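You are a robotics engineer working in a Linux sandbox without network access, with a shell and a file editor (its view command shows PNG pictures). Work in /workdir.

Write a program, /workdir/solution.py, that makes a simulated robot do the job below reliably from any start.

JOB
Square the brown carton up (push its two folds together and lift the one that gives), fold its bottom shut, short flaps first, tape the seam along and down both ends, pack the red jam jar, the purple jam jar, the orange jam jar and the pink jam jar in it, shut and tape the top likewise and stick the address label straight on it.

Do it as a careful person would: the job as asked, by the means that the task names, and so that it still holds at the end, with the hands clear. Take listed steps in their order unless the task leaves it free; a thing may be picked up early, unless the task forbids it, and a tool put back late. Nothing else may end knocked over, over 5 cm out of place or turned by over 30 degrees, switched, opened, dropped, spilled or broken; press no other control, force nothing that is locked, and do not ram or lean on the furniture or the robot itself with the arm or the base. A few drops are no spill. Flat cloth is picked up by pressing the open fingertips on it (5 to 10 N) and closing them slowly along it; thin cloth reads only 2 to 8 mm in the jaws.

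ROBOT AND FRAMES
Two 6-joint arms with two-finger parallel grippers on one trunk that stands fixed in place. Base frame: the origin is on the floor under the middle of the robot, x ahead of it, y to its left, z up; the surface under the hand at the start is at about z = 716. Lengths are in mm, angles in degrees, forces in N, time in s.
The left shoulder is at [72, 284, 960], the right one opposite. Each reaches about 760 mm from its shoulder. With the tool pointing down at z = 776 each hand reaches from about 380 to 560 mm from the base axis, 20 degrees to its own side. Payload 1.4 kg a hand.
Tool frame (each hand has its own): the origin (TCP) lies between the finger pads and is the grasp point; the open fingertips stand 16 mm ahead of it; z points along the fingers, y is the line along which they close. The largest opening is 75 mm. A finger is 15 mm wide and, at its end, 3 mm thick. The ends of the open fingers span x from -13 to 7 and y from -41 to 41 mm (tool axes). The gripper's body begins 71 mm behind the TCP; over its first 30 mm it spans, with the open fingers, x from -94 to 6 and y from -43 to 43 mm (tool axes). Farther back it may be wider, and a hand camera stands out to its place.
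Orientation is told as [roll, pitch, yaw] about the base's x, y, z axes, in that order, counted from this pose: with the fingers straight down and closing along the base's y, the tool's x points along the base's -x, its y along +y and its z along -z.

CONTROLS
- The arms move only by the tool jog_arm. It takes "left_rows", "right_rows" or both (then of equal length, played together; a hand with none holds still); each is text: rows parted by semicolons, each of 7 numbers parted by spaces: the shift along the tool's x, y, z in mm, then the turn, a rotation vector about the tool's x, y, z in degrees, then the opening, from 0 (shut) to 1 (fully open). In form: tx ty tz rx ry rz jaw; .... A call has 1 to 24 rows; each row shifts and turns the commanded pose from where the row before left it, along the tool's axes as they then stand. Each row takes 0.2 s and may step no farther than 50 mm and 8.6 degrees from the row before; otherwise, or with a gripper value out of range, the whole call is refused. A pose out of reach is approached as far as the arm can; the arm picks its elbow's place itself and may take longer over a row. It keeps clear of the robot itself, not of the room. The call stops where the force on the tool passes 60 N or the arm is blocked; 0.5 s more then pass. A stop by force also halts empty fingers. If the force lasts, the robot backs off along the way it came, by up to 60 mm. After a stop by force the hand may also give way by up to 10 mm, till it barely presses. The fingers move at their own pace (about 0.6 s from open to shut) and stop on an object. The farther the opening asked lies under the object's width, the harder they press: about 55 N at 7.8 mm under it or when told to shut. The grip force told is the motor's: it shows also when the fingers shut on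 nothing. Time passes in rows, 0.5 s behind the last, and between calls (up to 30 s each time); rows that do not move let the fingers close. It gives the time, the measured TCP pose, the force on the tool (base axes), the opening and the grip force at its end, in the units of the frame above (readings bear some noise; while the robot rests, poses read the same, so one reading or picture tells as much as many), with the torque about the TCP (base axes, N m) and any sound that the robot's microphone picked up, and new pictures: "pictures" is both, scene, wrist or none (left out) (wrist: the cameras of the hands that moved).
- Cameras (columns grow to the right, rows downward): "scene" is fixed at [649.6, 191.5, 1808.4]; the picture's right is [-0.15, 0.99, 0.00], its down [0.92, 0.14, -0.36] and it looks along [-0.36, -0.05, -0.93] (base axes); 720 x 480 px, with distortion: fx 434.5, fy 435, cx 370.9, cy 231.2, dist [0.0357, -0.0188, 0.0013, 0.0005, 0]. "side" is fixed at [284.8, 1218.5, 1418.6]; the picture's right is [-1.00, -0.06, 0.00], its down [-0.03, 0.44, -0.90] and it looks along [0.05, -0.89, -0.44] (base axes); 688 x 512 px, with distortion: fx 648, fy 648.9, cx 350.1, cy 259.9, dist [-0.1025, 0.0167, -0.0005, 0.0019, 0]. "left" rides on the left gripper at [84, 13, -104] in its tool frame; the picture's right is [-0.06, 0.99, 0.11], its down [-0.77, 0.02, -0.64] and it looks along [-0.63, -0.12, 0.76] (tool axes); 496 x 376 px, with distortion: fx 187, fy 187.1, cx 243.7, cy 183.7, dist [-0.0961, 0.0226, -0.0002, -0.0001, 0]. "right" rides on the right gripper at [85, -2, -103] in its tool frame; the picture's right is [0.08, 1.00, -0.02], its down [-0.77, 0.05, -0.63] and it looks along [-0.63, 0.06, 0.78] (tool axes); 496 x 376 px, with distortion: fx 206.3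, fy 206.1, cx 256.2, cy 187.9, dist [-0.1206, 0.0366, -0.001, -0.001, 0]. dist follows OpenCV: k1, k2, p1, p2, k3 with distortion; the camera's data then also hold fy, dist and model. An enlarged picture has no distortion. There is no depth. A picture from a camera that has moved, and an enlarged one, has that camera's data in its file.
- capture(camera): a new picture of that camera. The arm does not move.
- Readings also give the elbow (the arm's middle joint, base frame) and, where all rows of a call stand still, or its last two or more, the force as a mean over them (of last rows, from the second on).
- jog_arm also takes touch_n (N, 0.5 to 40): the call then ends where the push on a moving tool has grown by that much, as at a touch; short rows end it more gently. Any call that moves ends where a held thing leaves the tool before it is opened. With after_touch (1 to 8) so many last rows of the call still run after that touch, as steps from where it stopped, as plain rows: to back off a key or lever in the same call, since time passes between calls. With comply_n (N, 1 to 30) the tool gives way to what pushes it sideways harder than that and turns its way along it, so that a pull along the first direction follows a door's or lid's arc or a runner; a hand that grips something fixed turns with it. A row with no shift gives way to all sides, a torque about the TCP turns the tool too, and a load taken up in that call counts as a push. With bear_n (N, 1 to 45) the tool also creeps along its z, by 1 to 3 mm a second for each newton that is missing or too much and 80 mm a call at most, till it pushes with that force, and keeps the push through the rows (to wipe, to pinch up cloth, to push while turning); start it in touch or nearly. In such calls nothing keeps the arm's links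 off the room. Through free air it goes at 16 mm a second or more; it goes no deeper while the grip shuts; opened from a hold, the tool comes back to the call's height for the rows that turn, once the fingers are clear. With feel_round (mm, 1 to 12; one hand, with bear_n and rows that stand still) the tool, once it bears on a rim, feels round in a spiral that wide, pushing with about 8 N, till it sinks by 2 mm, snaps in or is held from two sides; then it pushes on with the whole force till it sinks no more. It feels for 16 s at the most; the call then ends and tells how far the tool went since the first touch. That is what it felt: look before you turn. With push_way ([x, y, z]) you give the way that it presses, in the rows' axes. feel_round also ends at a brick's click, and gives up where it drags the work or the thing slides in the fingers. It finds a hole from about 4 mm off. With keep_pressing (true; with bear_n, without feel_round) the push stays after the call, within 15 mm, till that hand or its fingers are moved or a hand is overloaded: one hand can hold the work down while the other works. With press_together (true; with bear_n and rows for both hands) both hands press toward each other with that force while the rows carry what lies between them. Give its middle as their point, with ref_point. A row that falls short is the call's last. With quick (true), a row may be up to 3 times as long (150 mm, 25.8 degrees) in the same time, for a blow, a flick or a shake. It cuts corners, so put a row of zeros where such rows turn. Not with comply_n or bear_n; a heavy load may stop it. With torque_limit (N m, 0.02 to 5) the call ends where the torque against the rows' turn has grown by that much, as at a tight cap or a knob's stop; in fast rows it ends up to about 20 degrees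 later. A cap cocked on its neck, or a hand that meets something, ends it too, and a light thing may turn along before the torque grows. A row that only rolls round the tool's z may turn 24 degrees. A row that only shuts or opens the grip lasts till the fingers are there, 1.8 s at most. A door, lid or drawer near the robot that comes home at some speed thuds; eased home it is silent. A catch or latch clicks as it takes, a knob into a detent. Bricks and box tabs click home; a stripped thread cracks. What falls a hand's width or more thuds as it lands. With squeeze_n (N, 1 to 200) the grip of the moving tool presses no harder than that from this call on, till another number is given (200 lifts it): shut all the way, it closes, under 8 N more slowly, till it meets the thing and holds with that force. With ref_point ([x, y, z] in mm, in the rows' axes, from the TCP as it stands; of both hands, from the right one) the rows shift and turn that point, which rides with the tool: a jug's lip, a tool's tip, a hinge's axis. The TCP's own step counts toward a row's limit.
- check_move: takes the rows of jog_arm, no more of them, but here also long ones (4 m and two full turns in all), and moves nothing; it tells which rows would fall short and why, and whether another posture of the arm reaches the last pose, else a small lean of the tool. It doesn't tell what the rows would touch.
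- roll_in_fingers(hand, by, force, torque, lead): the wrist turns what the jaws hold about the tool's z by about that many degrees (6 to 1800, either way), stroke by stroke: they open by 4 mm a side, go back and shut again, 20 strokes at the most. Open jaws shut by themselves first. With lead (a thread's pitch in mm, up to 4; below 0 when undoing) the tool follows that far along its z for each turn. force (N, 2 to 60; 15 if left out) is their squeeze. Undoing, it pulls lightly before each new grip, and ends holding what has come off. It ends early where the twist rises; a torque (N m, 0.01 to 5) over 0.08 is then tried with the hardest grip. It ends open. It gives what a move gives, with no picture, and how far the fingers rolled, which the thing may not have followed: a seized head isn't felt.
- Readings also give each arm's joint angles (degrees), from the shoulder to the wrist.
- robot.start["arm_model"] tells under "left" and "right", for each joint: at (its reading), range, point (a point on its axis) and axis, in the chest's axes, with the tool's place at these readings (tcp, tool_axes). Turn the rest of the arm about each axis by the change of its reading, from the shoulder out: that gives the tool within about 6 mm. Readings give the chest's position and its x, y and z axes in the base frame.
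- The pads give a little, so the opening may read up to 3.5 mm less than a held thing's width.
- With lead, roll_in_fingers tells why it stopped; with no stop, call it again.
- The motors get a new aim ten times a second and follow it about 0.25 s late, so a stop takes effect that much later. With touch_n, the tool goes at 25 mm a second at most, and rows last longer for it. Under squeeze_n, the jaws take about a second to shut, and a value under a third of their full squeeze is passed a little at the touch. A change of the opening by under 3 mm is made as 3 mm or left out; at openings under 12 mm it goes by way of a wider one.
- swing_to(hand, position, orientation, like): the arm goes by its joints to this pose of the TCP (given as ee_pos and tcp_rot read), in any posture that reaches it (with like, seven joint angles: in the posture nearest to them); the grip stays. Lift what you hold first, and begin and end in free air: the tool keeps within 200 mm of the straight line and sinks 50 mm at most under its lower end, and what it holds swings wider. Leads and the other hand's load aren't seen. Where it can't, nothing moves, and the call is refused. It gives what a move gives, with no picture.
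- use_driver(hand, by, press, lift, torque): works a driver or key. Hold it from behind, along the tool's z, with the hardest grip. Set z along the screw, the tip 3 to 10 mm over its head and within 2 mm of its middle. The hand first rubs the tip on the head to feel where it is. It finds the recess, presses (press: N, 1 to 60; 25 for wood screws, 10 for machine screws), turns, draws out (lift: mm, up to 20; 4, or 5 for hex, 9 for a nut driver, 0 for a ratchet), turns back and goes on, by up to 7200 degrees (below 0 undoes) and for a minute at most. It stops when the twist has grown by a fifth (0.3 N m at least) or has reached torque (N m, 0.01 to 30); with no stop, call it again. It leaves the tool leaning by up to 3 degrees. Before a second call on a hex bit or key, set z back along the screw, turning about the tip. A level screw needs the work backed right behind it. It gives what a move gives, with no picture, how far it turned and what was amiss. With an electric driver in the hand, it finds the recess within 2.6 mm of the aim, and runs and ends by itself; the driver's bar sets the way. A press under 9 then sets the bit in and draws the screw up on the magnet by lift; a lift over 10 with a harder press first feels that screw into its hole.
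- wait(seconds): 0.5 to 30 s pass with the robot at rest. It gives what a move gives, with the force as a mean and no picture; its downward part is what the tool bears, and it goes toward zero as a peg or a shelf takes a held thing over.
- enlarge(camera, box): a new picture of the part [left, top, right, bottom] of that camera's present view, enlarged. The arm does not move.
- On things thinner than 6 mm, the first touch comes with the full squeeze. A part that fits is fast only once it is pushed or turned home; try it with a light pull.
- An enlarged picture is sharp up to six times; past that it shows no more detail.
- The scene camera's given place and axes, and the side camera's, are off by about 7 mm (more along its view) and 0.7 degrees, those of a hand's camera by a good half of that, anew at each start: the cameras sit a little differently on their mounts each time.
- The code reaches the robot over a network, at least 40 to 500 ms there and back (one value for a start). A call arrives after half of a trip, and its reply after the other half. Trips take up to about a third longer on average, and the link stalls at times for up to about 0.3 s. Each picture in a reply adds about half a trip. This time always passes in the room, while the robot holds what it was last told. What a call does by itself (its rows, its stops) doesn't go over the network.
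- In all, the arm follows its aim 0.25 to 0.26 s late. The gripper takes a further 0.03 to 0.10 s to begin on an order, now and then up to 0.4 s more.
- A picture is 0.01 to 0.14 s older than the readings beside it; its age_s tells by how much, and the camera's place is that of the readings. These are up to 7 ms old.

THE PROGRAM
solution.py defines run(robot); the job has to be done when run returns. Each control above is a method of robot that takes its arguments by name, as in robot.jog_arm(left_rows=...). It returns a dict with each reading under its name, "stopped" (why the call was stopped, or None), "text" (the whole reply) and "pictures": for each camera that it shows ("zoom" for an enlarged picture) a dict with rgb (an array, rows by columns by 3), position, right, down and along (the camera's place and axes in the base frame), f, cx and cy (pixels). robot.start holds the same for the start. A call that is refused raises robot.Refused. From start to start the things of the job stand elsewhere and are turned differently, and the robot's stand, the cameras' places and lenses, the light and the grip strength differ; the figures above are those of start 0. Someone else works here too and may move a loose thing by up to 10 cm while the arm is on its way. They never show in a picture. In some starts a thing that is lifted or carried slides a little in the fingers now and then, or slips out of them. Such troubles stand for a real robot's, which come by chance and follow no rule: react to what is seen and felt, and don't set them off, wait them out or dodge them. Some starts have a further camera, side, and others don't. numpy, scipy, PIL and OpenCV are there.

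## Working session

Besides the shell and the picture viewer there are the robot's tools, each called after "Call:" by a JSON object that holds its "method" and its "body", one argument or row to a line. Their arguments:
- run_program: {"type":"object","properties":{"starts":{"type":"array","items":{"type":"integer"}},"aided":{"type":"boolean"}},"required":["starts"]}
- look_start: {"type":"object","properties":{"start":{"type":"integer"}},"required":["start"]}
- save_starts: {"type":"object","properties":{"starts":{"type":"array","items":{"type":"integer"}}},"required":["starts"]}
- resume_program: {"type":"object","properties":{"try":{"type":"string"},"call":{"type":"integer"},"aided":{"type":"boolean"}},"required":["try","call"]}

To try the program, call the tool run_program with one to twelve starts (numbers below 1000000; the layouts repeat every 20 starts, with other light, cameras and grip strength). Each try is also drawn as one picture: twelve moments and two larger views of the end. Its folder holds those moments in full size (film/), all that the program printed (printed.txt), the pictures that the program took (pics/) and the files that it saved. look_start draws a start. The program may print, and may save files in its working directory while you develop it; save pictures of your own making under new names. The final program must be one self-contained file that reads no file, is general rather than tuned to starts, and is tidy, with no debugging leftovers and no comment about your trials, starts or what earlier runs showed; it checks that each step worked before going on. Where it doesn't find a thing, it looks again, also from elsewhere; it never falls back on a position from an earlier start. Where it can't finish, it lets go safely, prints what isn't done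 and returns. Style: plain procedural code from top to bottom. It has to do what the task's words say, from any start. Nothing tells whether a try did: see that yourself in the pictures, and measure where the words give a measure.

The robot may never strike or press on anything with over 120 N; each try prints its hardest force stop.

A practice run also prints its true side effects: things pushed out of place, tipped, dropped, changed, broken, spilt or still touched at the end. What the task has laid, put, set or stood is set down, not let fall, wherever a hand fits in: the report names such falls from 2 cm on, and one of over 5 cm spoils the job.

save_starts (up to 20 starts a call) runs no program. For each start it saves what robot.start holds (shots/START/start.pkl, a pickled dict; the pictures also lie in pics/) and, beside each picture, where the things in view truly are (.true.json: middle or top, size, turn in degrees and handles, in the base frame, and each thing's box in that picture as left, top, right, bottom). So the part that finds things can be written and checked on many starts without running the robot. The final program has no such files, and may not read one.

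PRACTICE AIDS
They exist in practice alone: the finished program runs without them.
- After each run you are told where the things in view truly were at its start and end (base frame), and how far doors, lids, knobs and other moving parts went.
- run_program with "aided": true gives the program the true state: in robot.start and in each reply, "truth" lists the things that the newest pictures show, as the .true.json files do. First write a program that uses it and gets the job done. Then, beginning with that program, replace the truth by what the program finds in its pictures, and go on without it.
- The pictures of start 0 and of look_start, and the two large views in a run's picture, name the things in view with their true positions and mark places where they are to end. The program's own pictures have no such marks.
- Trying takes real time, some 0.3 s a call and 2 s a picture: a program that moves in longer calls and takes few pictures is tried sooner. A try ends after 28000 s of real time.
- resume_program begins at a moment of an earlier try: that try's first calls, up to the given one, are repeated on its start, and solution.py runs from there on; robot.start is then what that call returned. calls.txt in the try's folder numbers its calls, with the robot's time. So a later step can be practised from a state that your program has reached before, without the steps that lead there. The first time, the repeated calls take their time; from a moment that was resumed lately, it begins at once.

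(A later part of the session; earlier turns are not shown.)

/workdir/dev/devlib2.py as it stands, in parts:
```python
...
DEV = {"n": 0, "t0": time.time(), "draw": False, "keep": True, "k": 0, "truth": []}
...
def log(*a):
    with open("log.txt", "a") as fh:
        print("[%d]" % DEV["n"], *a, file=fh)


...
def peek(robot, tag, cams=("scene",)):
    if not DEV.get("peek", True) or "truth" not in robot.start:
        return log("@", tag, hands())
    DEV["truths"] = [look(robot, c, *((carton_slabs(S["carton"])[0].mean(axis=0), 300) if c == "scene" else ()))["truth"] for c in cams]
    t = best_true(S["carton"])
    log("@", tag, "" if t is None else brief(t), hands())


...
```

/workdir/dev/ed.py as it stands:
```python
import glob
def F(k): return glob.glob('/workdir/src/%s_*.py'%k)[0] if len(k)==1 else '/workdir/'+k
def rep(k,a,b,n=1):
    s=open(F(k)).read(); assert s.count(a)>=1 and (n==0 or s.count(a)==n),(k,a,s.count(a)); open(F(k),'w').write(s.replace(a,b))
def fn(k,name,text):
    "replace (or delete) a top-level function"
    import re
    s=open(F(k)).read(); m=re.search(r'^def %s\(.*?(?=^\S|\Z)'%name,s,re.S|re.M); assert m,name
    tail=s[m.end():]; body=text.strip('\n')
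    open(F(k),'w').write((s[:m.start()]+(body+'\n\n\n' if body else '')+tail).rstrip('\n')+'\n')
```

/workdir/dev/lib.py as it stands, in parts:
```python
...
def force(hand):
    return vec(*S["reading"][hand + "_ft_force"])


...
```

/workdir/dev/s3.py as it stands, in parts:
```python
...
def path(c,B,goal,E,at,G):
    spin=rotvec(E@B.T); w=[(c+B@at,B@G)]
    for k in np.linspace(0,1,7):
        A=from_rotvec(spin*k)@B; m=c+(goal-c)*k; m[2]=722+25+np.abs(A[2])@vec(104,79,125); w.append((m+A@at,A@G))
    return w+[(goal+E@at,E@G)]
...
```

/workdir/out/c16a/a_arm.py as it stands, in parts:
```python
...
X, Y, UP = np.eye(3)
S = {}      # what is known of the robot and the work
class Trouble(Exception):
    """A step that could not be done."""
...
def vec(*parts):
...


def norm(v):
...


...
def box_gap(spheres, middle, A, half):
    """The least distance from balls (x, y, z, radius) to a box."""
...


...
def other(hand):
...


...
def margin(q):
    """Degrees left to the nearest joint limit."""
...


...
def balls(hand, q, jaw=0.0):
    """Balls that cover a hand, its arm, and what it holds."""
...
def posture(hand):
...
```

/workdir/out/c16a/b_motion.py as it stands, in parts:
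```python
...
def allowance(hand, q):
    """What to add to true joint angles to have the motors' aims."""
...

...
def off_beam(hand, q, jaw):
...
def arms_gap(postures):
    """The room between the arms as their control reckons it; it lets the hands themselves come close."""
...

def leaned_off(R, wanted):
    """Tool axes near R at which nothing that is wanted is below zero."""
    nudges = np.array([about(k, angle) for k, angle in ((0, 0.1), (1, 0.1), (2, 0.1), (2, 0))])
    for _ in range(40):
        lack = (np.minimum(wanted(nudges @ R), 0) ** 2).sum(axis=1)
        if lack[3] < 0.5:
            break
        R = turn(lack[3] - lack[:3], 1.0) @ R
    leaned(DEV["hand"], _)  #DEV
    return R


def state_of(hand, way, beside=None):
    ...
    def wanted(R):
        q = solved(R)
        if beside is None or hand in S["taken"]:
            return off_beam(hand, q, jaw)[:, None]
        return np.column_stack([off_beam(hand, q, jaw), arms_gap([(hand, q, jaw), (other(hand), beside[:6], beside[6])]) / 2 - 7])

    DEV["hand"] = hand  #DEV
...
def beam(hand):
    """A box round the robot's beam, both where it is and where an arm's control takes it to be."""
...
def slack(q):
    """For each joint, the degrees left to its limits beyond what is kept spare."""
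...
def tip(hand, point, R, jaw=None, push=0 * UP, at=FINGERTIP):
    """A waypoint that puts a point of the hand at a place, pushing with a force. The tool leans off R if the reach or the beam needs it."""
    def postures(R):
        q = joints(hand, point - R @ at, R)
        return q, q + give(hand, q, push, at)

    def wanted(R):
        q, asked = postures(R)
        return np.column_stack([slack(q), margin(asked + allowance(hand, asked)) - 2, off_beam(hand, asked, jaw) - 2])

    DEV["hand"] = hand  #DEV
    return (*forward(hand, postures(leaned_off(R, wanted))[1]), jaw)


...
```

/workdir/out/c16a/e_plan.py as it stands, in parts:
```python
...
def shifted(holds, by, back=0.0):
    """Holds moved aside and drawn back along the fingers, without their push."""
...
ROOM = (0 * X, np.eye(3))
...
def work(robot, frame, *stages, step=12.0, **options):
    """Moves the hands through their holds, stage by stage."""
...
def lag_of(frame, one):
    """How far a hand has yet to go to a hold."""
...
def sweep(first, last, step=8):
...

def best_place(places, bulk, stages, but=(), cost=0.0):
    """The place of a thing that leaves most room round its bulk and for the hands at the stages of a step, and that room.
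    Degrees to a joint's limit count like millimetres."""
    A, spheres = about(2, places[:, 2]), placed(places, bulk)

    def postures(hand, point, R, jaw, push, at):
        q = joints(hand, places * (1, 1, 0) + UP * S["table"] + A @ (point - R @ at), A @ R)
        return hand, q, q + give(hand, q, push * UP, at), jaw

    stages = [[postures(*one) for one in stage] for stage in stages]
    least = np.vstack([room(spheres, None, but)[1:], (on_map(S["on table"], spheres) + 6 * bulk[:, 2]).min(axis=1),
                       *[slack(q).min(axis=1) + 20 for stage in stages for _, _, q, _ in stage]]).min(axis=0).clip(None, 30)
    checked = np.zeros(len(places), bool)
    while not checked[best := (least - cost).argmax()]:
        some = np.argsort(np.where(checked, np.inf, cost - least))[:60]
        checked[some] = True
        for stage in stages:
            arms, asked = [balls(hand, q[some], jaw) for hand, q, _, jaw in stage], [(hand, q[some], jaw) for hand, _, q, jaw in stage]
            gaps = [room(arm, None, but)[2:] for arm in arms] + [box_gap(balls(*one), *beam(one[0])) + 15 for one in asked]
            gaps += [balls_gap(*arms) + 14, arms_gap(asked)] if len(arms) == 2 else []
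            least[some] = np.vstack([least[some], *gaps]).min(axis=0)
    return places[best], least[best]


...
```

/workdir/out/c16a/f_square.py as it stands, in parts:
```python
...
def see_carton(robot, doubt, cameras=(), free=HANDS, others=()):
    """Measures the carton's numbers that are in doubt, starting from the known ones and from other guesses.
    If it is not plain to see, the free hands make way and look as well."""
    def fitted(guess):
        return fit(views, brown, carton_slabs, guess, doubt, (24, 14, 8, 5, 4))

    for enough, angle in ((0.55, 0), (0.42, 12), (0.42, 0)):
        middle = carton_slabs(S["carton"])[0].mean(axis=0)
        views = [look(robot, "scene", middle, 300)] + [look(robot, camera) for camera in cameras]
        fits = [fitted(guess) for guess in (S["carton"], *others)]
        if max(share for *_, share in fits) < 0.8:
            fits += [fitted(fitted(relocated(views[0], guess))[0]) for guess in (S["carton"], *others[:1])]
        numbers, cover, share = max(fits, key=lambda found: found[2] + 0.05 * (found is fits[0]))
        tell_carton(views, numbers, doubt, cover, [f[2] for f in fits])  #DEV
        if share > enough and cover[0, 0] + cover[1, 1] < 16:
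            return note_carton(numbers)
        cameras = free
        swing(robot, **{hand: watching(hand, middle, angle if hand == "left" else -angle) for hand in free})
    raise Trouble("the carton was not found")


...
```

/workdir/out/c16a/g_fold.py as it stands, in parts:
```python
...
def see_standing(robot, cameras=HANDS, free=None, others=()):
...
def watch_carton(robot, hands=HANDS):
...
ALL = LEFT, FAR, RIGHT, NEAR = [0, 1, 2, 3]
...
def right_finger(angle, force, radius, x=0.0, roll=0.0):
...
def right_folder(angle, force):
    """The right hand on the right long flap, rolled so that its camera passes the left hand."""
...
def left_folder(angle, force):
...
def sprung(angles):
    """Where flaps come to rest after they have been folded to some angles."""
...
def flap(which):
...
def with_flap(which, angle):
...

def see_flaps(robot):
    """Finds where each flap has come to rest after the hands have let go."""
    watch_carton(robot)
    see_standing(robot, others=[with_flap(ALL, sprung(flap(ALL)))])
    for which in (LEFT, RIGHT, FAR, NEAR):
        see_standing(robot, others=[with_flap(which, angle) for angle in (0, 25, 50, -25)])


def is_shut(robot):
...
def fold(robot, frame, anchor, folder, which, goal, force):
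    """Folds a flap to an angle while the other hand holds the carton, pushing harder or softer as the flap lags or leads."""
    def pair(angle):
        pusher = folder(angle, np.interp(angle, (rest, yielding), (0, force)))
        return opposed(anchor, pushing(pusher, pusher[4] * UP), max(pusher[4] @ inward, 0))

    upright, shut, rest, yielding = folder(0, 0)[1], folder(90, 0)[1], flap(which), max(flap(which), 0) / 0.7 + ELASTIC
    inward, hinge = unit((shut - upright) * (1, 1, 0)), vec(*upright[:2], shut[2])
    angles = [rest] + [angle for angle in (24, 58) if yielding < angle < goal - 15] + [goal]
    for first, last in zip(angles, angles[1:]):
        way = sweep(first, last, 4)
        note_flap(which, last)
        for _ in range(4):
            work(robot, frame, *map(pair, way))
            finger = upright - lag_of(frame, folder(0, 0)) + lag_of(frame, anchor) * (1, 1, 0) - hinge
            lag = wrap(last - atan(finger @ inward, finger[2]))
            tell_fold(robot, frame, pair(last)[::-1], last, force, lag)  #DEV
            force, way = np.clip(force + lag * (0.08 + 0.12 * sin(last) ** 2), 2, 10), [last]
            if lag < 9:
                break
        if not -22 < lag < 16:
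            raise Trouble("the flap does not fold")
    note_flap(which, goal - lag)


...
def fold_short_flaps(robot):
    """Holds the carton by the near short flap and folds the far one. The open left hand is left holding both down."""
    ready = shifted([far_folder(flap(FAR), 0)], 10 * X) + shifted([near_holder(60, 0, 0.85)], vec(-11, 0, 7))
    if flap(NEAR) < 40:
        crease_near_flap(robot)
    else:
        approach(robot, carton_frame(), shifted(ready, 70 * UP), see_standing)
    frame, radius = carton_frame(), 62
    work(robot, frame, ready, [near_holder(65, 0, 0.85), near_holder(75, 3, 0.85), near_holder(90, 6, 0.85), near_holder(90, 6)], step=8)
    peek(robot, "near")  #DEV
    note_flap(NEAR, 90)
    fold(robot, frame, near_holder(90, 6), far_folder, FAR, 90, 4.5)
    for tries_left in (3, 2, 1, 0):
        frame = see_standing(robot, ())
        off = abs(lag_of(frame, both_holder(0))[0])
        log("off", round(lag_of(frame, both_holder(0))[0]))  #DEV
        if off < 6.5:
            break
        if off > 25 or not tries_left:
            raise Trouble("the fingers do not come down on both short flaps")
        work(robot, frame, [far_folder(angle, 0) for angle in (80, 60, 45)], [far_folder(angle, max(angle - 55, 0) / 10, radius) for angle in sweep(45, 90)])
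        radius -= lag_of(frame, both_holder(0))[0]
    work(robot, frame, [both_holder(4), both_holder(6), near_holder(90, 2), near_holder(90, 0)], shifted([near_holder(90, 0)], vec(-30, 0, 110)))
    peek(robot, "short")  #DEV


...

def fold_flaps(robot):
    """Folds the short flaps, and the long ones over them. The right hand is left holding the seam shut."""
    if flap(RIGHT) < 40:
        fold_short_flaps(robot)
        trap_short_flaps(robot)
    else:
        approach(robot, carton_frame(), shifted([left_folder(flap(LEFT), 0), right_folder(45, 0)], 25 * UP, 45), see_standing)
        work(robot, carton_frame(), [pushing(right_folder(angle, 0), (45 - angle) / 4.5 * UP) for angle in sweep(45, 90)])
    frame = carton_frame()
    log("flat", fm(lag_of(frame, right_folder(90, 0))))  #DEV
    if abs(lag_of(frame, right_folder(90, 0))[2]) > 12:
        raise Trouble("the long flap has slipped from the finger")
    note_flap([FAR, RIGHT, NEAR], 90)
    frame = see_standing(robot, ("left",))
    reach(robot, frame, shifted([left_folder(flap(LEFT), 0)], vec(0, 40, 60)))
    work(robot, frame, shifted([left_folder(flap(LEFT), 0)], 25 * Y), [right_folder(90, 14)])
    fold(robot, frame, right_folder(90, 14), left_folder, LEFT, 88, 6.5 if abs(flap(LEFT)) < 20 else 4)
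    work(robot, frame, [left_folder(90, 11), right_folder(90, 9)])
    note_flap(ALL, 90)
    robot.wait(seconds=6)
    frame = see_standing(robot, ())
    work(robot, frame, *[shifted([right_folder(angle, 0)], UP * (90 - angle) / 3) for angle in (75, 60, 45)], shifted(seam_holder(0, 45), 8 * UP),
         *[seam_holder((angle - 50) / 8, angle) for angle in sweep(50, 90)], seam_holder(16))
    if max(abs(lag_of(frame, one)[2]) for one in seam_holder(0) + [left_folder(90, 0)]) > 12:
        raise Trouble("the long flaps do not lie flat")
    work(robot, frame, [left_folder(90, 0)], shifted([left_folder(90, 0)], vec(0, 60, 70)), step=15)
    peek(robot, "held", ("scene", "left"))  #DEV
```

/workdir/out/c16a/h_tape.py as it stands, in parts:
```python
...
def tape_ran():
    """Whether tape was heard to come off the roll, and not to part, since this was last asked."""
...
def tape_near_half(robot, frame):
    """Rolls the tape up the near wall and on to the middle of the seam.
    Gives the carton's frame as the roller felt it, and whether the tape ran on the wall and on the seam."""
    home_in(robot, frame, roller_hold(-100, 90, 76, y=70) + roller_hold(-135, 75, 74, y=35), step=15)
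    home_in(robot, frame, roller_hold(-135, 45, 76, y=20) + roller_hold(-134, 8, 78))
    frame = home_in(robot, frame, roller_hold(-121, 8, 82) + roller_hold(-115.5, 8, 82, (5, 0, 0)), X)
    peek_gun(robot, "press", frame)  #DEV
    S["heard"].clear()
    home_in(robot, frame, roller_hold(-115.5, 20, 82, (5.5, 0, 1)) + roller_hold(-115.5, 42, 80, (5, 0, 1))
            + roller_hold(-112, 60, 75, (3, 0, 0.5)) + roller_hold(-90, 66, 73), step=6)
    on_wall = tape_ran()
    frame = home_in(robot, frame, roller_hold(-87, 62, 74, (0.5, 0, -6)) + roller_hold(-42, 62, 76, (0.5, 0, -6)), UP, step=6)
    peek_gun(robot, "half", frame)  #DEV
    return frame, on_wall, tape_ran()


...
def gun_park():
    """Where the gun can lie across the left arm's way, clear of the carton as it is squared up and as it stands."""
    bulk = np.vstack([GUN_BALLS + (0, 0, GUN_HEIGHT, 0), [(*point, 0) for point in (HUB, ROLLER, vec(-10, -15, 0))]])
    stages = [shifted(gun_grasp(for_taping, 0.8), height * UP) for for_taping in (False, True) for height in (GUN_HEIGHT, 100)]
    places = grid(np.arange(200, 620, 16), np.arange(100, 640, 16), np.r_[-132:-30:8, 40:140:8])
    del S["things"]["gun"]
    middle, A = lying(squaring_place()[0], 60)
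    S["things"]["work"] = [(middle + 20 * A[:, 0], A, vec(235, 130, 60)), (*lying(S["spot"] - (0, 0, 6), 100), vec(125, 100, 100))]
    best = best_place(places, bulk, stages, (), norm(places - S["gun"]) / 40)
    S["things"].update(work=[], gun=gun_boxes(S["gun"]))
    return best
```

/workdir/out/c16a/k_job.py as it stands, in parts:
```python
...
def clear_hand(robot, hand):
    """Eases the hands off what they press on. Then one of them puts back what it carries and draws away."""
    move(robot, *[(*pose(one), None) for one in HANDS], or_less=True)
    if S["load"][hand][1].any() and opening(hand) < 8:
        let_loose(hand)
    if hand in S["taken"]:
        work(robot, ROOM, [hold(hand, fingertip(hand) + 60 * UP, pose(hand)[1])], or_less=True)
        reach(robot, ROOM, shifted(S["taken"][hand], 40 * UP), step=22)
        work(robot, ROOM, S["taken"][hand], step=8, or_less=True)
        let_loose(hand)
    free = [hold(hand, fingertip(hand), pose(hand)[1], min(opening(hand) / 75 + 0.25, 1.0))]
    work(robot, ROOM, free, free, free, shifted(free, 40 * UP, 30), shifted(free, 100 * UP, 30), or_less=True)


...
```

```bash
cd /workdir && cat dev/devlib2.py | head -220
```

```text
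import pickle, os, json, time, zlib
from PIL import Image
DEV = {"n": 0, "t0": time.time(), "draw": False, "keep": True, "k": 0, "truth": []}
np.set_printoptions(precision=1, suppress=True, linewidth=200)


def log(*a):
    with open("log.txt", "a") as fh:
        print("[%d]" % DEV["n"], *a, file=fh)


class Counting:
    def __init__(self, robot):
        self._r = robot
        self.start = robot.start
        self.Refused = robot.Refused

    def __getattr__(self, name):
        f = getattr(self._r, name)

        def g(**k):
            if name == "jog_arm" and "sent" in S: save_state()
            r = f(**k)
            DEV["n"] += 1
            if "truth" in r:
                DEV["truth"] = r["truth"]
            for line in r["text"].split("\n"):
                if name in ("jog_arm", "wait") and not line.startswith(("left_", "right_", "clock", "chest", "left joints", "right joints", "stops so")):
                    log("   >>", line[:200])
            return r
        return g


def save_state():
    os.makedirs("state", exist_ok=True)
    s = dict(S)
    s["reading"] = {k: v for k, v in S["reading"].items() if k not in ("pictures", "truth")}
    if "scene" in s:
        s["scene"] = {k: v for k, v in s["scene"].items() if k != "hues"}
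        s["scene"]["rgb"] = s["scene"]["rgb"][:, :, :0]
    pickle.dump(s, open("state/%d.pkl" % DEV["n"], "wb"))


def after_call(reply):
    with open("moves.pkl", "ab") as fh:
        pickle.dump((DEV["n"], reply["clock"], {h: (S["sent"][h], motor_angles(h), S["aim"][h], DEV["tracks"].get(h)) for h in HANDS}, DEV["truth"]), fh)
    save_state()


def begin(robot, resume=None):
    robot = Counting(robot)
    if resume:
        n = max(k for k in (int(f[:-4]) for f in os.listdir("/workdir/runs/%s/state" % resume[0])) if k <= resume[1])
        S.update(pickle.load(open("/workdir/runs/%s/state/%d.pkl" % (resume[0], n), "rb")))
        DEV["n"] = resume[1]; S["unsure"] = S["unsure"] if isinstance(S.get("unsure"), dict) else dict.fromkeys(HANDS, 99); S.setdefault("taken", {})
    DEV["truth"] = robot.start.get("truth", [])
    return robot


def keep_view(view):
    view["n"], view["truth"] = DEV["n"], DEV["truth"]
    if DEV["keep"]:
        os.makedirs("views", exist_ok=True)
        v = dict(view, rgb=cv2.imencode(".jpg", view["rgb"], [cv2.IMWRITE_JPEG_QUALITY, 97, cv2.IMWRITE_JPEG_SAMPLING_FACTOR, cv2.IMWRITE_JPEG_SAMPLING_FACTOR_444])[1], truth=DEV["truth"])
        pickle.dump(v, open("views/%03d_%s.pkl" % (DEV["n"], view["camera"]), "wb"))


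def load_view(path):
    v = pickle.load(open(path, "rb"))
    v["rgb"] = cv2.imdecode(v["rgb"], 1)
    return develop(v)


def draw_fit(views, slabs, marks):
    if not DEV["draw"]:
        return
    os.makedirs("my", exist_ok=True)
    for view, (which, local, normal, pixels) in zip(views, marks):
        im = view["rgb"].copy()
        for m, A, h in zip(*slabs):
            ring = np.vstack([np.linspace(a, b, 8) for a, b in (((1, 1, 0), (1, -1, 0)), ((1, -1, 0), (-1, -1, 0)), ((-1, -1, 0), (-1, 1, 0)), ((-1, 1, 0), (1, 1, 0)))])
            uv = project(view, m + (ring * h) @ A.T)
            if np.isfinite(uv).all():
                cv2.polylines(im, [(uv * 8).astype(np.int32)], False, (255, 255, 255), 1, cv2.LINE_AA, 3)
        for p, e in zip(pixels, misfit(view, slabs, (which, local, normal, pixels))):
            if np.isfinite(p).all():
                cv2.circle(im, tuple(int(round(x)) for x in p), 2, (0, 255, 0) if abs(e) < 2.5 else (255, 0, 255), -1)
        Image.fromarray(im).save("my/%03d_%s.jpg" % (view["n"], view["camera"]), quality=85)


def check_tracks(tracks):
    DEV["tracks"] = {h: t[:, :6].astype(np.float32) for h, t in tracks.items()}
    B = {h: balls(h, tracks[h][:, 6:12], tracks[h][-1, 12]) if h in tracks else balls(h, S["aim"][h][:6], S["aim"][h][6]) for h in HANDS}
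    for h, t in tracks.items():
        if DEV.get("lean" + h, 0) > DEV.get("tell lean", 7): log("   ~lean", h[0], DEV["lean" + h])
        DEV["lean" + h] = 0
        m = margin(t[1:, :6])
        if m.min() <= 0:
            log("   !! LIMIT", h, m.argmin(), "/", len(t), t[1 + m.argmin(), 6:12])
        g = box_gap(B[h], *beam(h))
        if g.min() < 1:
            log("   !! BEAM", h, g.argmin(), "/", len(t), round(g.min()))
    g = balls_gap(B["left"], B["right"])
    if g.min() < -8:
        a, b = (B[h][g.argmin()] if h in tracks else B[h] for h in HANDS)
        D = norm(a[:, None, :3] - b[None, :, :3]) - a[:, None, 3] - b[None, :, 3]
        log("   !! HANDS", callers(), fm(np.unravel_index(D.argmin(), D.shape)), g.argmin(), "/", len(g), round(g.min()))
    g = arms_gap([(h, tracks[h][:, 6:12], tracks[h][-1, 12]) if h in tracks else (h, S["aim"][h][:6], S["aim"][h][6]) for h in HANDS])
    if g.min() < 10:
        log("   !! ARMS", g.argmin(), "/", len(g), round(g.min()))


def callers():
    import traceback
    return [f.name[:8] + ":%d" % f.lineno for f in traceback.extract_stack() if f.name not in ("callers", "check_tracks", "in_rows", "play", "move", "work", "home_in", "follow", "swing", "reach")][-1]


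def truth(name):
    for t in DEV["truth"]:
        if t["name"] == name:
            return t


def fm(v, d=0):
    return "(" + ",".join("%.*f" % (d, x + 0.0) for x in v) + ")"


PARTS = ['brown carton'] + ['brown carton %s wall' % w for w in ('right', 'back', 'left')] + ['brown carton %s %s flap' % (w, e) for e in ('bottom', 'top') for w in ('front', 'right', 'back', 'left')]


def true_carton(T=None, guess=None):
    """Carton numbers from the truth (missing flaps keep the guess)."""
    T = {t["name"]: t for t in (DEV["truth"] if T is None else T)}
    x = np.array(S["carton"] if guess is None else guess, float)
    for i, n in enumerate(PARTS):
        if n in T and "now" in T[n]:
            if i > 3: x[3 + i] = T[n]["now"]
            else: x[SKEW] = 180 - T[n]["now"] if i == 2 else T[n]["now"]
    k = [i for i, n in enumerate(PARTS) if n in T]
    if len(k) < 4: return x * np.nan
    x[:6] = least_squares(lambda y: (carton_slabs(np.r_[y, x[6:]])[0][k] - [T[PARTS[i]]["centre"] for i in k]).ravel().tolist() + [y[5] * .05], x[:6]).x
    return x


def best_true(numbers):
    """The truth, told in the same labels as the given numbers."""
    T = {}
    for t in DEV.get("truths", []): T.update({k["name"]: k for k in t})
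    k = [i for i, n in enumerate(PARTS) if n in T]
    if len(k) < 4: return None
    P = np.array([T[PARTS[i]]["centre"] for i in k], float)
    ang = np.array([T[n].get("now", 0.0) if n in T else np.nan for n in PARTS], float)
    sk = np.nanmean([ang[1], 180 - ang[2], ang[3]]) if np.isfinite(ang[1:4]).any() else numbers[SKEW]
    best = None
    for walls, swap, skew in (((0, 1, 2, 3), 0, sk), ((2, 3, 0, 1), 0, sk), ((0, 3, 2, 1), 1, 180 - sk), ((2, 1, 0, 3), 1, 180 - sk)):
        src = list(walls) + [4 + 4 * swap + w for w in walls] + [8 - 4 * swap + w for w in walls]
        x = np.r_[numbers[:6], skew, np.nan_to_num(ang[src[4:]])]
        mine = [src.index(i) for i in k]
        r = least_squares(lambda y: np.r_[(carton_slabs(np.r_[y, x[6:]])[0][mine] - P).ravel(), (y[5] - numbers[5]) * (30 if abs(numbers[4]) > 60 else .05)], x[:6])
        c = norm(carton_slabs(x)[0][mine] - P).mean() + 3 * np.sqrt(r.cost / len(k))
        if best is None or c < best[0]: best = c, np.r_[r.x, skew, ang[src[4:]]]
    return best[1]


def brief(x):
    return fm(x[:3]) + " y%.0f t%.0f r%.0f sk%.0f " % tuple(x[3:7]) + fm(x[7:11]) + fm(x[11:])


def tell_carton(views, numbers, doubt, cover, shares):
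    DEV["truths"] = [v["truth"] for v in views]
    t = best_true(numbers)
    with open("fits.pkl", "ab") as fh:
        pickle.dump(([(v["n"], v["camera"]) for v in views], S["carton"].copy(), doubt, numbers, t), fh)
    log("see", len(views), brief(numbers), fm(shares, 2), "sd%.1f" % np.sqrt(cover[0, 0] + cover[1, 1]), "" if t is None else "ERR " + brief(numbers - t))


def hands():
    return " ".join("%s%s F%s g%.0f" % (h[0].upper(), fm(fingertip(h) - UP * S["table"]), fm(felt(h)), opening(h)) for h in HANDS)


def peek(robot, tag, cams=("scene",)):
    if not DEV.get("peek", True) or "truth" not in robot.start:
        return log("@", tag, hands())
    DEV["truths"] = [look(robot, c, *((carton_slabs(S["carton"])[0].mean(axis=0), 300) if c == "scene" else ()))["truth"] for c in cams]
    t = best_true(S["carton"])
    log("@", tag, "" if t is None else brief(t), hands())


def leaned(hand, n):
    DEV["lean" + hand] = max(DEV.get("lean" + hand, 0), n)


def peek_gun(robot, tag, frame=None):
    o = []
    if DEV.get("peek", True) and "truth" in robot.start:
        DEV["truths"] = [look(robot, "left" if frame is None else "scene")["truth"]]
        t = truth("red tape gun")
        if t: o = ["gun", fm(t["centre"]), "y%.0f t%.0f" % (t["yaw"], t["tilt"])]
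        c = best_true(S["carton"]) if t and frame is not None else None
        if c is not None:
            C, m = about(2, c[YAW]), carton_slabs(np.nan_to_num(c))[0][:4].mean(axis=0)
            o = ["gun", fm((t["centre"] - m) @ C - 3 * Y), "y%.0f t%.0f" % (wrap(t["yaw"] - c[YAW], 180), t["tilt"]), "carton", fm((m - frame[0]) @ frame[1]), "y%.0f" % (c[YAW] - S["carton"][YAW])]
        if t and len(S["load"]["left"][0]):
            p, R = pose("left"); o += ["in hand", fm(S["in hand"][1].T @ (R.T @ (t["centre"] - p) - S["in hand"][0]))]
    if frame is not None:
        at = S["in hand"][0] + S["in hand"][1] @ (ROLLER + vec(0, -2.5, 2))
        o += ["roller", fm((fingertip("left", at) - frame[0]) @ frame[1]), "F", fm(felt("left", at) @ frame[1]), "R", fm((fingertip("right") - frame[0]) @ frame[1])]
    log("@", tag, *o, "g%.1f" % opening("left"), S["heard"][-4:])


def tell_lid(view, value, lid):
    T = [(norm(vec(*t["centre"][:2]) - lid[:2]), k, t) for k, t in enumerate(t for t in view["truth"] if t["name"] == "jam jar")]
    e = min(T, key=lambda x: x[0]) if T else None
    log("lid " if view["camera"] == "scene" else "LID", "%.2f" % value, fm(lid, 1), *(("#%d" % e[1], "ERR", fm(vec(*lid[:3]) - (*e[2]["centre"][:2], e[2]["foot_top_z"][1]))) if e else ()))


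def peek_jars(robot, tag, frame=None):
    o = []
    if DEV.get("peek", True) and "truth" in robot.start:
```

```bash
cd /workdir && grep -h -B3 "===== \(5\|12\) " runs/09[01]_start*/log.txt runs/089*/log.txt | grep "see 3" | sed 's/.*)(\(.*\)) (\(0.*\)) sd.*/\1 | \2/' | tr '\n' ';'; echo; grep "see \|TROUBLE\|@ " runs/091_start58/log.txt | awk -F'[][]' '$2>=215' | sed 's/ ERR.*)(/ E(/; s/([-0-9_,]*)(/(/; s/ t90 r-\?0//' | cut -c1-150 | head -60
```

```text
90,90,90,90 | 0.89,0.82;90,90,90,90 | 0.97,0.96;90,90,89,90 | 0.93,0.86;90,90,90,90 | 0.92,0.88;90,90,90,90 | 0.81,0.77;90,90,91,90 | 0.97,0.95;90,90,90,90 | 0.91,0.85;90,90,90,90 | 0.85,0.82;90,90,90,90 | 0.77,0.71,0.77,0.71;90,90,90,90 | 0.90,0.81;90,90,90,90 | 0.95,0.92;90,90,90,90 | 0.95,0.90;90,90,90,90 | 0.95,0.86;90,90,90,90 | 0.93,0.90;90,90,89,90 | 0.92,0.86;90,90,89,90 | 0.97,0.94;90,90,90,90 | 0.90,0.84;90,90,90,90 | 0.87,0.78;90,90,90,90 | 0.96,0.87;90,90,90,90 | 0.97,0.92;90,90,89,90 | 0.90,0.84;90,90,90,90 | 0.92,0.85;90,90,88,90 | 0.95,0.89;90,90,90,90 | 0.97,0.88;90,90,90,90 | 0.79,0.75,0.79,0.73;90,90,90,90 | 0.96,0.91;90,90,90,90 | 0.87,0.78;90,90,90,90 | 0.90,0.89;90,90,90,90 | 0.91,0.91;90,90,90,90 | 0.98,0.96;90,90,90,90 | 0.87,0.80;90,90,90,90 | 0.94,0.92;90,90,90,90 | 0.92,0.85;90,90,90,90 | 0.95,0.92;90,90,90,90 | 0.95,0.90;
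[218] see 1 (382,28,839) y32 sk91 (90,90,90,90) (0.88) sd1.8 E(-0,0,-0,0)
[223] @ held (383,28,837) y30 sk89 (nan,0,1,nan)(53,90,90,90) L(378,29,246) F(-0,0,1) g0 R(450,-20,179) F(-0,3,-17) g0
[224] see 1 (381,26,839) y31 sk90 (90,90,90,90) (0.89) sd1.3 E(37,0,-0,0)
[236] @ taken gun (285,331,780) y79 t0 in hand (1,-0,1) g21.8 []
[241] @ press gun (-149,-7,150) y-3 t89 carton (-5,1,-2) y-1 in hand (9,3,3) roller (-116,-0,10) F (4,-1,-1) R (29,2,54) g21.8 ['rip']
[244] @ half gun (-59,-6,211) y2 t90 carton (-5,2,-5) y-1 in hand (7,1,2) roller (-47,-2,62) F (1,-0,-6) R (29,3,51) g21.8 []
[253] @ laid gun (283,323,742) y80 t0 g59.7 ['snap']
[254] see 1 (379,28,839) y33 sk90 (90,90,90,90) (0.69,0.69) sd1.1 E(95,0,-0,0)
[266] @ taken gun (285,322,781) y80 t0 in hand (0,-1,2) g21.8 ['snap']
[271] @ press gun (-149,-7,150) y-6 t89 carton (-4,-1,-2) y-2 in hand (9,3,4) roller (-116,-0,9) F (4,-1,-1) R (29,-1,54) g21.8 ['snap']
[274] @ half gun (-58,-3,212) y-0 t90 carton (-4,-1,-5) y-2 in hand (6,1,4) roller (-46,-1,62) F (1,-1,-7) R (29,-1,51) g21.8 []
[283] @ laid gun (283,322,742) y80 t0 g59.7 []
[284] see 1 (379,28,839) y32 sk90 (90,90,90,90) (0.75,0.75) sd1.1 E(96,0,-0,0)
[296] @ taken gun (285,322,780) y79 t0 in hand (1,-1,0) g21.8 []
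[301] @ press gun (-149,0,147) y-9 t89 carton (-3,-6,-2) y-2 in hand (9,3,4) roller (-115,2,6) F (4,-0,0) R (30,-6,54) g21.8 []
[305] @ half gun (-55,1,211) y3 t90 carton (-3,-6,-5) y-2 in hand (7,1,2) roller (-41,-1,62) F (1,1,-6) R (30,-6,51) g21.8 []
[314] @ laid gun (284,323,742) y80 t0 g59.7 []
[315] see 1 (379,28,839) y32 sk90 (90,90,90,90) (0.74,0.74) sd1.1 E(96,0,-0,0)
[327] @ taken gun (286,323,782) y79 t1 in hand (2,-1,2) g21.8 []
[332] @ press gun (-149,-12,144) y3 t90 carton (-4,6,-2) y-2 in hand (14,3,4) roller (-116,2,8) F (4,-1,-1) R (29,6,54) g21.8 []
[339] @ half gun (-61,-11,211) y9 t92 carton (-4,6,-9) y-2 in hand (11,1,2) roller (-47,-3,62) F (1,-1,-7) R (29,6,48) g21.8 []
[348] @ laid gun (284,329,742) y80 t0 g59.7 []
[348] TROUBLE the tape did not run from end to end shut_and_tape:2220 tape_seam:1919
[357] see 3 (380,30,839) y30 sk91 (90,90,90,90) (0.73,0.67,0.74,0.68) sd0.9 E(95,3,40,3)
[360] see 3 (379,30,839) y30 sk90 (90,90,90,90) (0.74,0.77,0.69,0.71,0.64,0.74,0.76) sd0.9 E(95,3,40,3)
[363] see 3 (379,30,839) y31 sk90 (90,90,90,90) (0.72,0.62,0.64,0.70,0.58,0.73,0.62) sd0.9 E(95,3,40,3)
[366] see 3 (379,30,839) y30 sk90 (90,90,90,90) (0.74,0.66,0.73,0.73,0.65,0.74,0.66) sd0.9 E(95,3,40,3)
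[369] see 3 (379,30,839) y31 sk90 (90,90,90,90) (0.72,0.71,0.72,0.73,0.63,0.73,0.71) sd0.9 E(95,3,40,3)
[373] see 3 (379,30,839) y31 sk90 (90,90,90,90) (0.75,0.75) sd0.9 E(95,3,40,3)
[377] see 3 (411,18,839) y28 sk90 (90,90,90,90) (0.56,0.56) sd0.9 E(86,4,40,3)
[381] see 3 (443,7,839) y26 sk91 (90,90,90,90) (0.57,0.57) sd0.8 E(87,4,40,2)
[385] see 3 (472,-7,839) y25 sk91 (90,90,90,90) (0.43,0.43) sd1.1 E(87,4,40,2)
[389] see 3 (261,68,839) y49 sk85 (90,90,90,90) (0.03,0.17) sd1.2 E(96,4,42,3)
[393] see 3 (266,150,839) y45 sk93 (90,90,90,90) (0.04,0.15) sd1.6 E(42,3,97,4)
[394] TROUBLE the carton was not found shut_and_tape:2219 fold_flaps:1761 approach:1181 see_standing:1431 see_carton:1284
[403] see 3 (323,162,839) y45 sk101 (90,90,90,90) (0.00,0.01,0.18,0.16) sd2.2 E(92,4,42,3)
[407] see 3 (325,163,839) y45 sk102 (90,90,90,90) (0.00,0.01,0.18,0.15) sd2.3 E(92,4,42,3)
[411] see 3 (340,173,839) y47 sk107 (53,53,56,53) (0.03,0.02,0.15,0.15) sd3.1 E(55,-33,8,-34)
[412] TROUBLE the carton was not found shut_and_tape:2215 see_flaps:1644 see_standing:1431 see_carton:1284
[421] see 3 (304,143,839) y49 sk92 (90,90,90,90) (0.01,0.02,0.19,0.15) sd1.6 E(42,3,92,4)
[425] see 3 (304,144,839) y48 sk91 (52,54,53,53) (0.01,0.02,0.14,0.15) sd1.6 E(5,-33,55,-33)
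[429] see 3 (303,144,839) y47 sk90 (90,90,90,90) (0.01,0.01,0.11,0.08) sd1.6 E(42,3,92,4)
[430] TROUBLE the carton was not found shut_and_tape:2215 see_flaps:1644 see_standing:1431 see_carton:1284
```

```bash
cd /workdir && cat > /tmp/e1.py <<'E'
import sys; sys.path.insert(0,'dev')
from ed import *
# 1 arms meet while carrying
rep('b','''    """A waypoint that puts a point of the hand at a place, pushing with a force. The tool leans off R if the reach or the beam needs it."""''',
'''    """A waypoint that puts a point of the hand at a place, pushing with a force.
    The tool leans off R if the reach or the beam needs it; a hand that carries something also leans away from the other arm."""''')
rep('b','''        return np.column_stack([slack(q), margin(asked + allowance(hand, asked)) - 2, off_beam(hand, asked, jaw) - 2])
''','''        apart = [off_arm(hand, asked, jaw, S["aim"][other(hand)]) - 2.5] if hand in S["taken"] else []
        return np.column_stack([slack(q), margin(asked + allowance(hand, asked)) - 2, off_beam(hand, asked, jaw) - 2, *apart])
''')
rep('b','''def leaned_off(''','''def off_arm(hand, q, jaw, beside):
    return arms_gap([(hand, q, jaw or 0.0), (other(hand), beside[:6], beside[6])]) / 2 - 7


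def leaned_off(''')
rep('b','''        if beside is None or hand in S["taken"]:
            return off_beam(hand, q, jaw)[:, None]
        return np.column_stack([off_beam(hand, q, jaw), arms_gap([(hand, q, jaw), (other(hand), beside[:6], beside[6])]) / 2 - 7])
''','''        apart = [] if beside is None or hand in S["taken"] else [off_arm(hand, q, jaw, beside)]
        return np.column_stack([off_beam(hand, q, jaw), *apart])
''')
# 2 park off the beam
rep('e','def best_place(places, bulk, stages, but=(), cost=0.0):','def best_place(places, bulk, stages, but=(), cost=0.0, leeway=15):')
rep('e','''    Degrees to a joint's limit count like millimetres."""''','''    Degrees to a joint's limit count like millimetres. Hands that may lean have some leeway at the beam."""''')
rep('e','*beam(one[0])) + 15 for one','*beam(one[0])) + leeway for one')
rep('h','norm(places - S["gun"]) / 40)','norm(places - S["gun"]) / 40, -10)')
# 3 wall run
rep('h','''    on_wall = tape_ran()
''','''    on_wall = (S["heard"][-2:] == ["rip"] * 2) | tape_ran()
''')
# 5 flaps
rep('f','found[2] + 0.05 * (found is fits[0])','found[2] + 0.025 * (found is fits[0])')
fn('g','see_flaps','''
def see_flaps(robot):
    """Finds where each flap has come to rest after the hands have let go."""
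    watch_carton(robot)
    see_standing(robot, others=[with_flap(ALL, sprung(flap(ALL)))])
    for pair in ([LEFT, RIGHT], [FAR, NEAR], [LEFT, RIGHT]):
        see_standing(robot, others=[with_flap(pair, angles) for angles in itertools.product((0, 25, 52, 88), repeat=2)])
''')
# left flap force, more stages
rep('g','LEFT, 88, 6.5 if abs','LEFT, 88, 7.4 if abs')
rep('g','for angle in (24, 58) if yielding','for angle in (24, 42, 60) if yielding')
E
python3 /tmp/e1.py; grep -n "seam_holder" src/*.py | cut -c1-200; cat /tmp/b.py | head -20; grep -h "park\|spot" runs/091_start*/log.txt | cut -c1-60 | paste - - 
```

```text
src/g_fold.py:199:def seam_holder(force, angle=90.0):
src/g_fold.py:368:    work(robot, frame, *[shifted([right_folder(angle, 0)], UP * (90 - angle) / 3) for angle in (75, 60, 45)], shifted(seam_holder(0, 45), 8 * UP),
src/g_fold.py:369:         *[seam_holder((angle - 50) / 8, angle) for angle in sweep(50, 90)], seam_holder(16))
src/g_fold.py:370:    if max(abs(lag_of(frame, one)[2]) for one in seam_holder(0) + [left_folder(90, 0)]) > 12:
src/h_tape.py:121:    making_way = [seam_holder(16), seam_holder(0), shifted(seam_holder(0), vec(8, -10, 15)), shifted(side_holder(0), vec(20, 0, 15)), side_holder(0), side_holder(14)]
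src/h_tape.py:174:    stages += [roller_hold(*at) + seam_holder(16) for at in ((-113, 48, 79), (-134, 8, 78))]
exec(open('/workdir/dev/off.py').read())
def tell(h,q,jaw):
    base=S['base']; S['base']={k:(BASE[k],np.eye(3)) for k in HANDS}
    b=balls(h,q,jaw); S['base']=base; g=box_gap(b[:,None],BEAM[0],np.eye(3),BEAM[1]); k=np.argsort(g)[:3]
    return ' '.join('b%d:%.0f%s'%(i,g[i],fm(b[i,:3])) for i in k)
for a in sys.argv[1:]:
    r,n=a.split('@'); state(r,int(n)); j=S['aim']['left'][6]
    print(a,'shift',fm(S['base']['left'][0]-BASE['left']),'off',fm(S['offsets']['left']),'jaw %.1f'%j,fm(motor_angles('left')),'\n  motor',tell('left',motor_angles('left'),j),'\n  sent',tell('left',S['sent']['left'],j),'\n  true',tell('left',posture('left'),j))
[63] spot (430,-40,28) 30	[63] park (312,324,56) 30
[63] spot (430,-40,28) 30	[63] park (328,516,-36) 30
[63] spot (430,-40,28) 30	[63] park (328,324,-92) 30
[63] spot (420,-40,32) 30	[63] park (280,388,-60) 30
[63] spot (430,-10,28) 30	[63] park (296,388,80) 30
[63] spot (390,-50,40) 22	[63] park (232,468,-52) 30
[63] spot (430,-40,28) 30	[63] park (568,468,-44) 25
[63] spot (400,30,40) 30	[63] park (200,500,-44) 30
[62] spot (450,-20,32) 30	[62] park (344,420,-36) 30
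[63] spot (420,-40,28) 30	[63] park (584,404,-60) 30
[63] spot (420,-40,32) 30	[63] park (280,324,80) 30
[63] spot (410,10,36) 28	[63] park (488,356,72) 30
```

```bash
cd /workdir && cat > /tmp/e2.py <<'E'
import sys; sys.path.insert(0,'dev')
from ed import *
fn('g','seam_holder','''
def seam_holder(force, angle=90.0, radius=87):
    """The right hand's fingers over the edge of the right long flap; when it is shut, they lie across the seam."""
    return [right_finger(angle, force, radius, 30)]
''')
rep('g','''def fold_flaps(robot):''','''def hold_seam(robot):
    """Moves the right hand from its long flap to the seam, where it holds both, and takes the left hand away."""
    frame, radius = see_standing(robot, ()), 91
    for _ in range(3):
        work(robot, frame, *[shifted([right_folder(angle, 0)], UP * (90 - angle) / 3) for angle in (75, 60, 45)], shifted(seam_holder(0, 45), 8 * UP),
             *[seam_holder((angle - 50) / 8, angle, radius) for angle in sweep(50, 90)], seam_holder(16, 90, radius))
        _, short, low = lag_of(frame, *seam_holder(0))
        log("seam", round(short), round(low))  #DEV
        if abs(short) < 6 and max(abs(low), abs(lag_of(frame, left_folder(90, 0))[2])) < 12:
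            return work(robot, frame, seam_holder(16) + [left_folder(90, 0)], shifted([left_folder(90, 0)], vec(0, 60, 70)), step=15)
        work(robot, frame, seam_holder(0), shifted(seam_holder(0, 75), 5 * UP))
        radius += np.clip(short, -8, 8)
    raise Trouble("the long flaps do not lie flat")


def fold_flaps(robot):''')
s=open(F('g')).read()
i=s.index('''    frame = see_standing(robot, ())
    work(robot, frame, *[shifted([right_folder(angle, 0)], UP * (90 - angle) / 3)''')
s=s[:i]+'''    hold_seam(robot)
    peek(robot, "held", ("scene", "left"))  #DEV
'''
open(F('g'),'w').write(s)
rep('k','''    work(robot, ROOM, free, free, free, shifted(free, 40 * UP, 30), shifted(free, 100 * UP, 30), or_less=True)''',
'''    out = max(35 - box_gap(balls(hand, posture(hand)), *beam(hand)), 0) * X
    work(robot, ROOM, free, free, free, shifted(free, out + 40 * UP, 30), shifted(free, out + 100 * UP, 30), or_less=True)''')
E
python3 /tmp/e2.py; ./mk; cat dev/whole.txt; time dev/dr dev/whole.txt 300 | cut -c1-260
```

```text
overview=lambda r: swing(r,aside("left"),aside("right"))
check_label=lambda r:None
find_label=lambda *a:None
is_shut=lambda r: watch_carton(r) or True
tape_ran=lambda: S["heard"].append("snap") or True
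tell_fold=peek; lag_of=lambda f,o: 0*X
def fold(robot,frame,anchor,folder,k,goal,force): work(robot,frame,*[[anchor,folder(a,2)] for a in sweep(flap(k),goal)]); note_flap(k,goal)
get_to_know_arms=take_stock=lambda r:None
def square(robot):
    drag_flat(robot); open_folds(robot); set_creases(robot); S["carton"][SKEW]=90; note_carton(S["carton"])
def gg(place,t):
    o=[]
    for up in (0,40,75):
        h,pt,R,j,_,at=moved(lying(place,GUN_HEIGHT+up),gun_grasp(t,1.0))[0]; o+=[min(box_gap(balls(h,joints(h,pt,R),1),*b) for b in S["things"]["carton"])]
    return "g%.0f"%min(o)
for st in (look_round,ready_gun,square,stand_up,shut_and_tape,turn_over,shut_and_tape,return_gun,stick_label):
    LOG.append('|'+st.__name__[:3])
    if st is ready_gun: LOG.append(gg(S["gun"],False))
    if st is return_gun: LOG.append(gg(S["gun's home"],False))
    st(robot)
    if st is stand_up: note_carton(resting(lying(S["spot"], ON_FLAPS)[0], (S["spot"][2], 90, 0), 90, 0, S["carton"][TOP]))
    if st is turn_over: S["things"].pop("jars")
LOG[:]=[re.sub(r'\d+ / \d+ |!! |\[0\]|\[\d+\](?=pi)','',l) for l in LOG if not re.search(r"HANDS.* -(8|9|10|11|12)$|lean . ([89]|1[0-7])$|lag|renew|label g|off|feeler|flat \(",l)]
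0 25s |loo spot (410,20,36) 25 park (488,356,88) 30 |rea g34 [7]BEAM left 1 |squ [16]flat goal (470,-90,-75) 23 |sta pinch left 60 0 25 |shu [88]seam 0 0 |tur [120]~lean l 18 |shu [163]seam 0 0 |ret g82 |sti
1 23s |loo spot (430,-40,28) 30 park (392,372,-84) 30 |rea g93 |squ [10]flat goal (490,-20,-80) 30 |sta pinch left 52 5 25 |shu [82]seam 0 0 |tur |shu [158]seam 0 0 |ret g26 |sti
2 28s |loo spot (440,-10,32) 28 park (376,548,-44) 30 |rea g31 |squ [10]flat goal (520,150,-85) 30 |sta pinch right 52 20 25 |shu [85]seam 0 0 |tur |shu [161]seam 0 0 |ret g135 |sti
3 29s |loo spot (410,-30,36) 30 park (552,356,72) 30 |rea g19 |squ [11]flat goal (440,-80,-70) 14 |sta pinch left 68 0 25 |shu [83]seam 0 0 |tur |shu [160]seam 0 0 |ret g86 |sti
4 19s |loo spot (410,-40,32) 30 park (296,340,-92) 30 |rea g38 |squ [10]flat goal (490,20,-80) 30 |sta pinch left 44 5 25 |shu [83]seam 0 0 |tur |shu [160]seam 0 0 |ret g114 |sti
5 31s |loo spot (420,10,32) 30 park (296,596,-44) 30 |rea g28 |squ [10]flat goal (510,210,-85) 18 [32]~lean r 18 |sta pinch right 52 15 25 |shu [84]seam 0 0 |tur |shu [160]seam 0 0 |ret g162 |sti
6 20s |loo spot (430,-40,28) 30 park (328,516,-36) 30 |rea g91 |squ [10]flat goal (490,140,-75) 30 |sta pinch left 52 15 25 |shu [80]seam 0 0 |tur |shu [158]seam 0 0 |ret g173 |sti
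7 19s |loo spot (430,-40,28) 30 park (328,324,-92) 30 |rea g69 |squ [10]flat goal (500,-10,-85) 30 |sta pinch left 44 10 25 |shu [81]seam 0 0 |tur |shu [156]seam 0 0 |ret g49 |sti
8 32s |loo spot (420,-40,32) 30 park (264,276,80) 30 |rea g91 |squ [10]flat goal (500,80,-90) 30 |sta pinch right 52 15 25 |shu [81]seam 0 0 |tur |shu [157]seam 0 0 |ret g151 |sti
9 29s |loo spot (430,-40,28) 30 park (296,388,80) 30 |rea g26 |squ [10]flat goal (520,140,-90) 30 |sta pinch right 52 15 25 |shu [84]seam 0 0 |tur |shu [159]seam 0 0 |ret g121 |sti
10 31s |loo spot (410,90,40) 28 park (232,548,-60) 14 |rea g43 |squ [10]flat goal (460,210,-70) 9 [33]~lean r 18 |sta pinch left 52 15 24 |shu [81]seam 0 0 |tur |shu [158]seam 0 0 |ret g109 |sti
11 30s |loo spot (390,-60,40) 21 park (536,468,-60) 30 |rea g53 |squ [10]flat goal (450,-60,-70) 20 |sta pinch left 60 0 25 |shu [81]seam 0 0 |tur [115]~lean l 19 |shu [159]seam 0 0 |ret g79 |sti
12 18s |loo spot (430,-40,28) 30 park (568,468,-44) 25 |rea g90 |squ [10]flat goal (480,-50,-75) 30 |sta pinch left 52 0 25 |shu [82]seam 0 0 |tur |shu [159]seam 0 0 |ret g13 |sti
13 24s |loo spot (400,20,40) 30 park (504,580,-36) 27 |rea g29 |squ [11]flat goal (430,120,-70) -1 |sta pinch left 68 0 17 |shu [83]seam 0 0 |tur [118]~lean l 20 |shu [161]seam 0 0 |ret g90 |sti
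14 20s |loo spot (450,-20,32) 30 park (376,436,-68) 30 |rea g36 |squ [10]flat goal (480,40,-70) 30 |sta pinch left 52 0 25 |shu [82]seam 0 0 |tur |shu [158]seam 0 0 |ret g34 |sti
15 18s |loo spot (450,-10,32) 27 park (360,484,-36) 30 |rea g80 |squ [10]flat goal (500,100,-75) 30 |sta pinch left 44 10 25 |shu [80]seam 0 0 |tur |shu [158]seam 0 0 |ret g108 |sti
16 19s |loo spot (440,-30,32) 30 park (392,436,-52) 30 |rea g49 |squ [10]flat goal (490,30,-85) 30 |sta pinch left 44 15 23 |shu [82]seam 0 0 |tur |shu [159]seam 0 0 |ret g49 |sti
17 19s |loo spot (420,-40,28) 30 park (584,372,-68) 30 |rea g60 |squ [10]flat goal (470,0,-70) 30 |sta pinch left 60 0 25 |shu [82]seam 0 0 |tur |shu [158]seam 0 0 |ret g49 |sti
18 28s |loo spot (420,-40,32) 30 park (280,324,80) 30 |rea g9 |squ [10]flat goal (510,140,-90) 30 |sta pinch right 52 15 25 |shu [84]seam 0 0 |tur |shu [158]seam 0 0 |ret g129 |sti
19 36s |loo spot (450,30,32) 30 park (296,596,-52) 25 |rea g67 |squ [10]flat goal (510,210,-85) 19 [32]~lean r 19 |sta pinch right 52 15 25 |shu [84]seam 0 0 |tur |shu [160]seam 0 0 |ret g154 |sti
real	4m15.255s
user	8m4.304s
sys	0m5.429s
```

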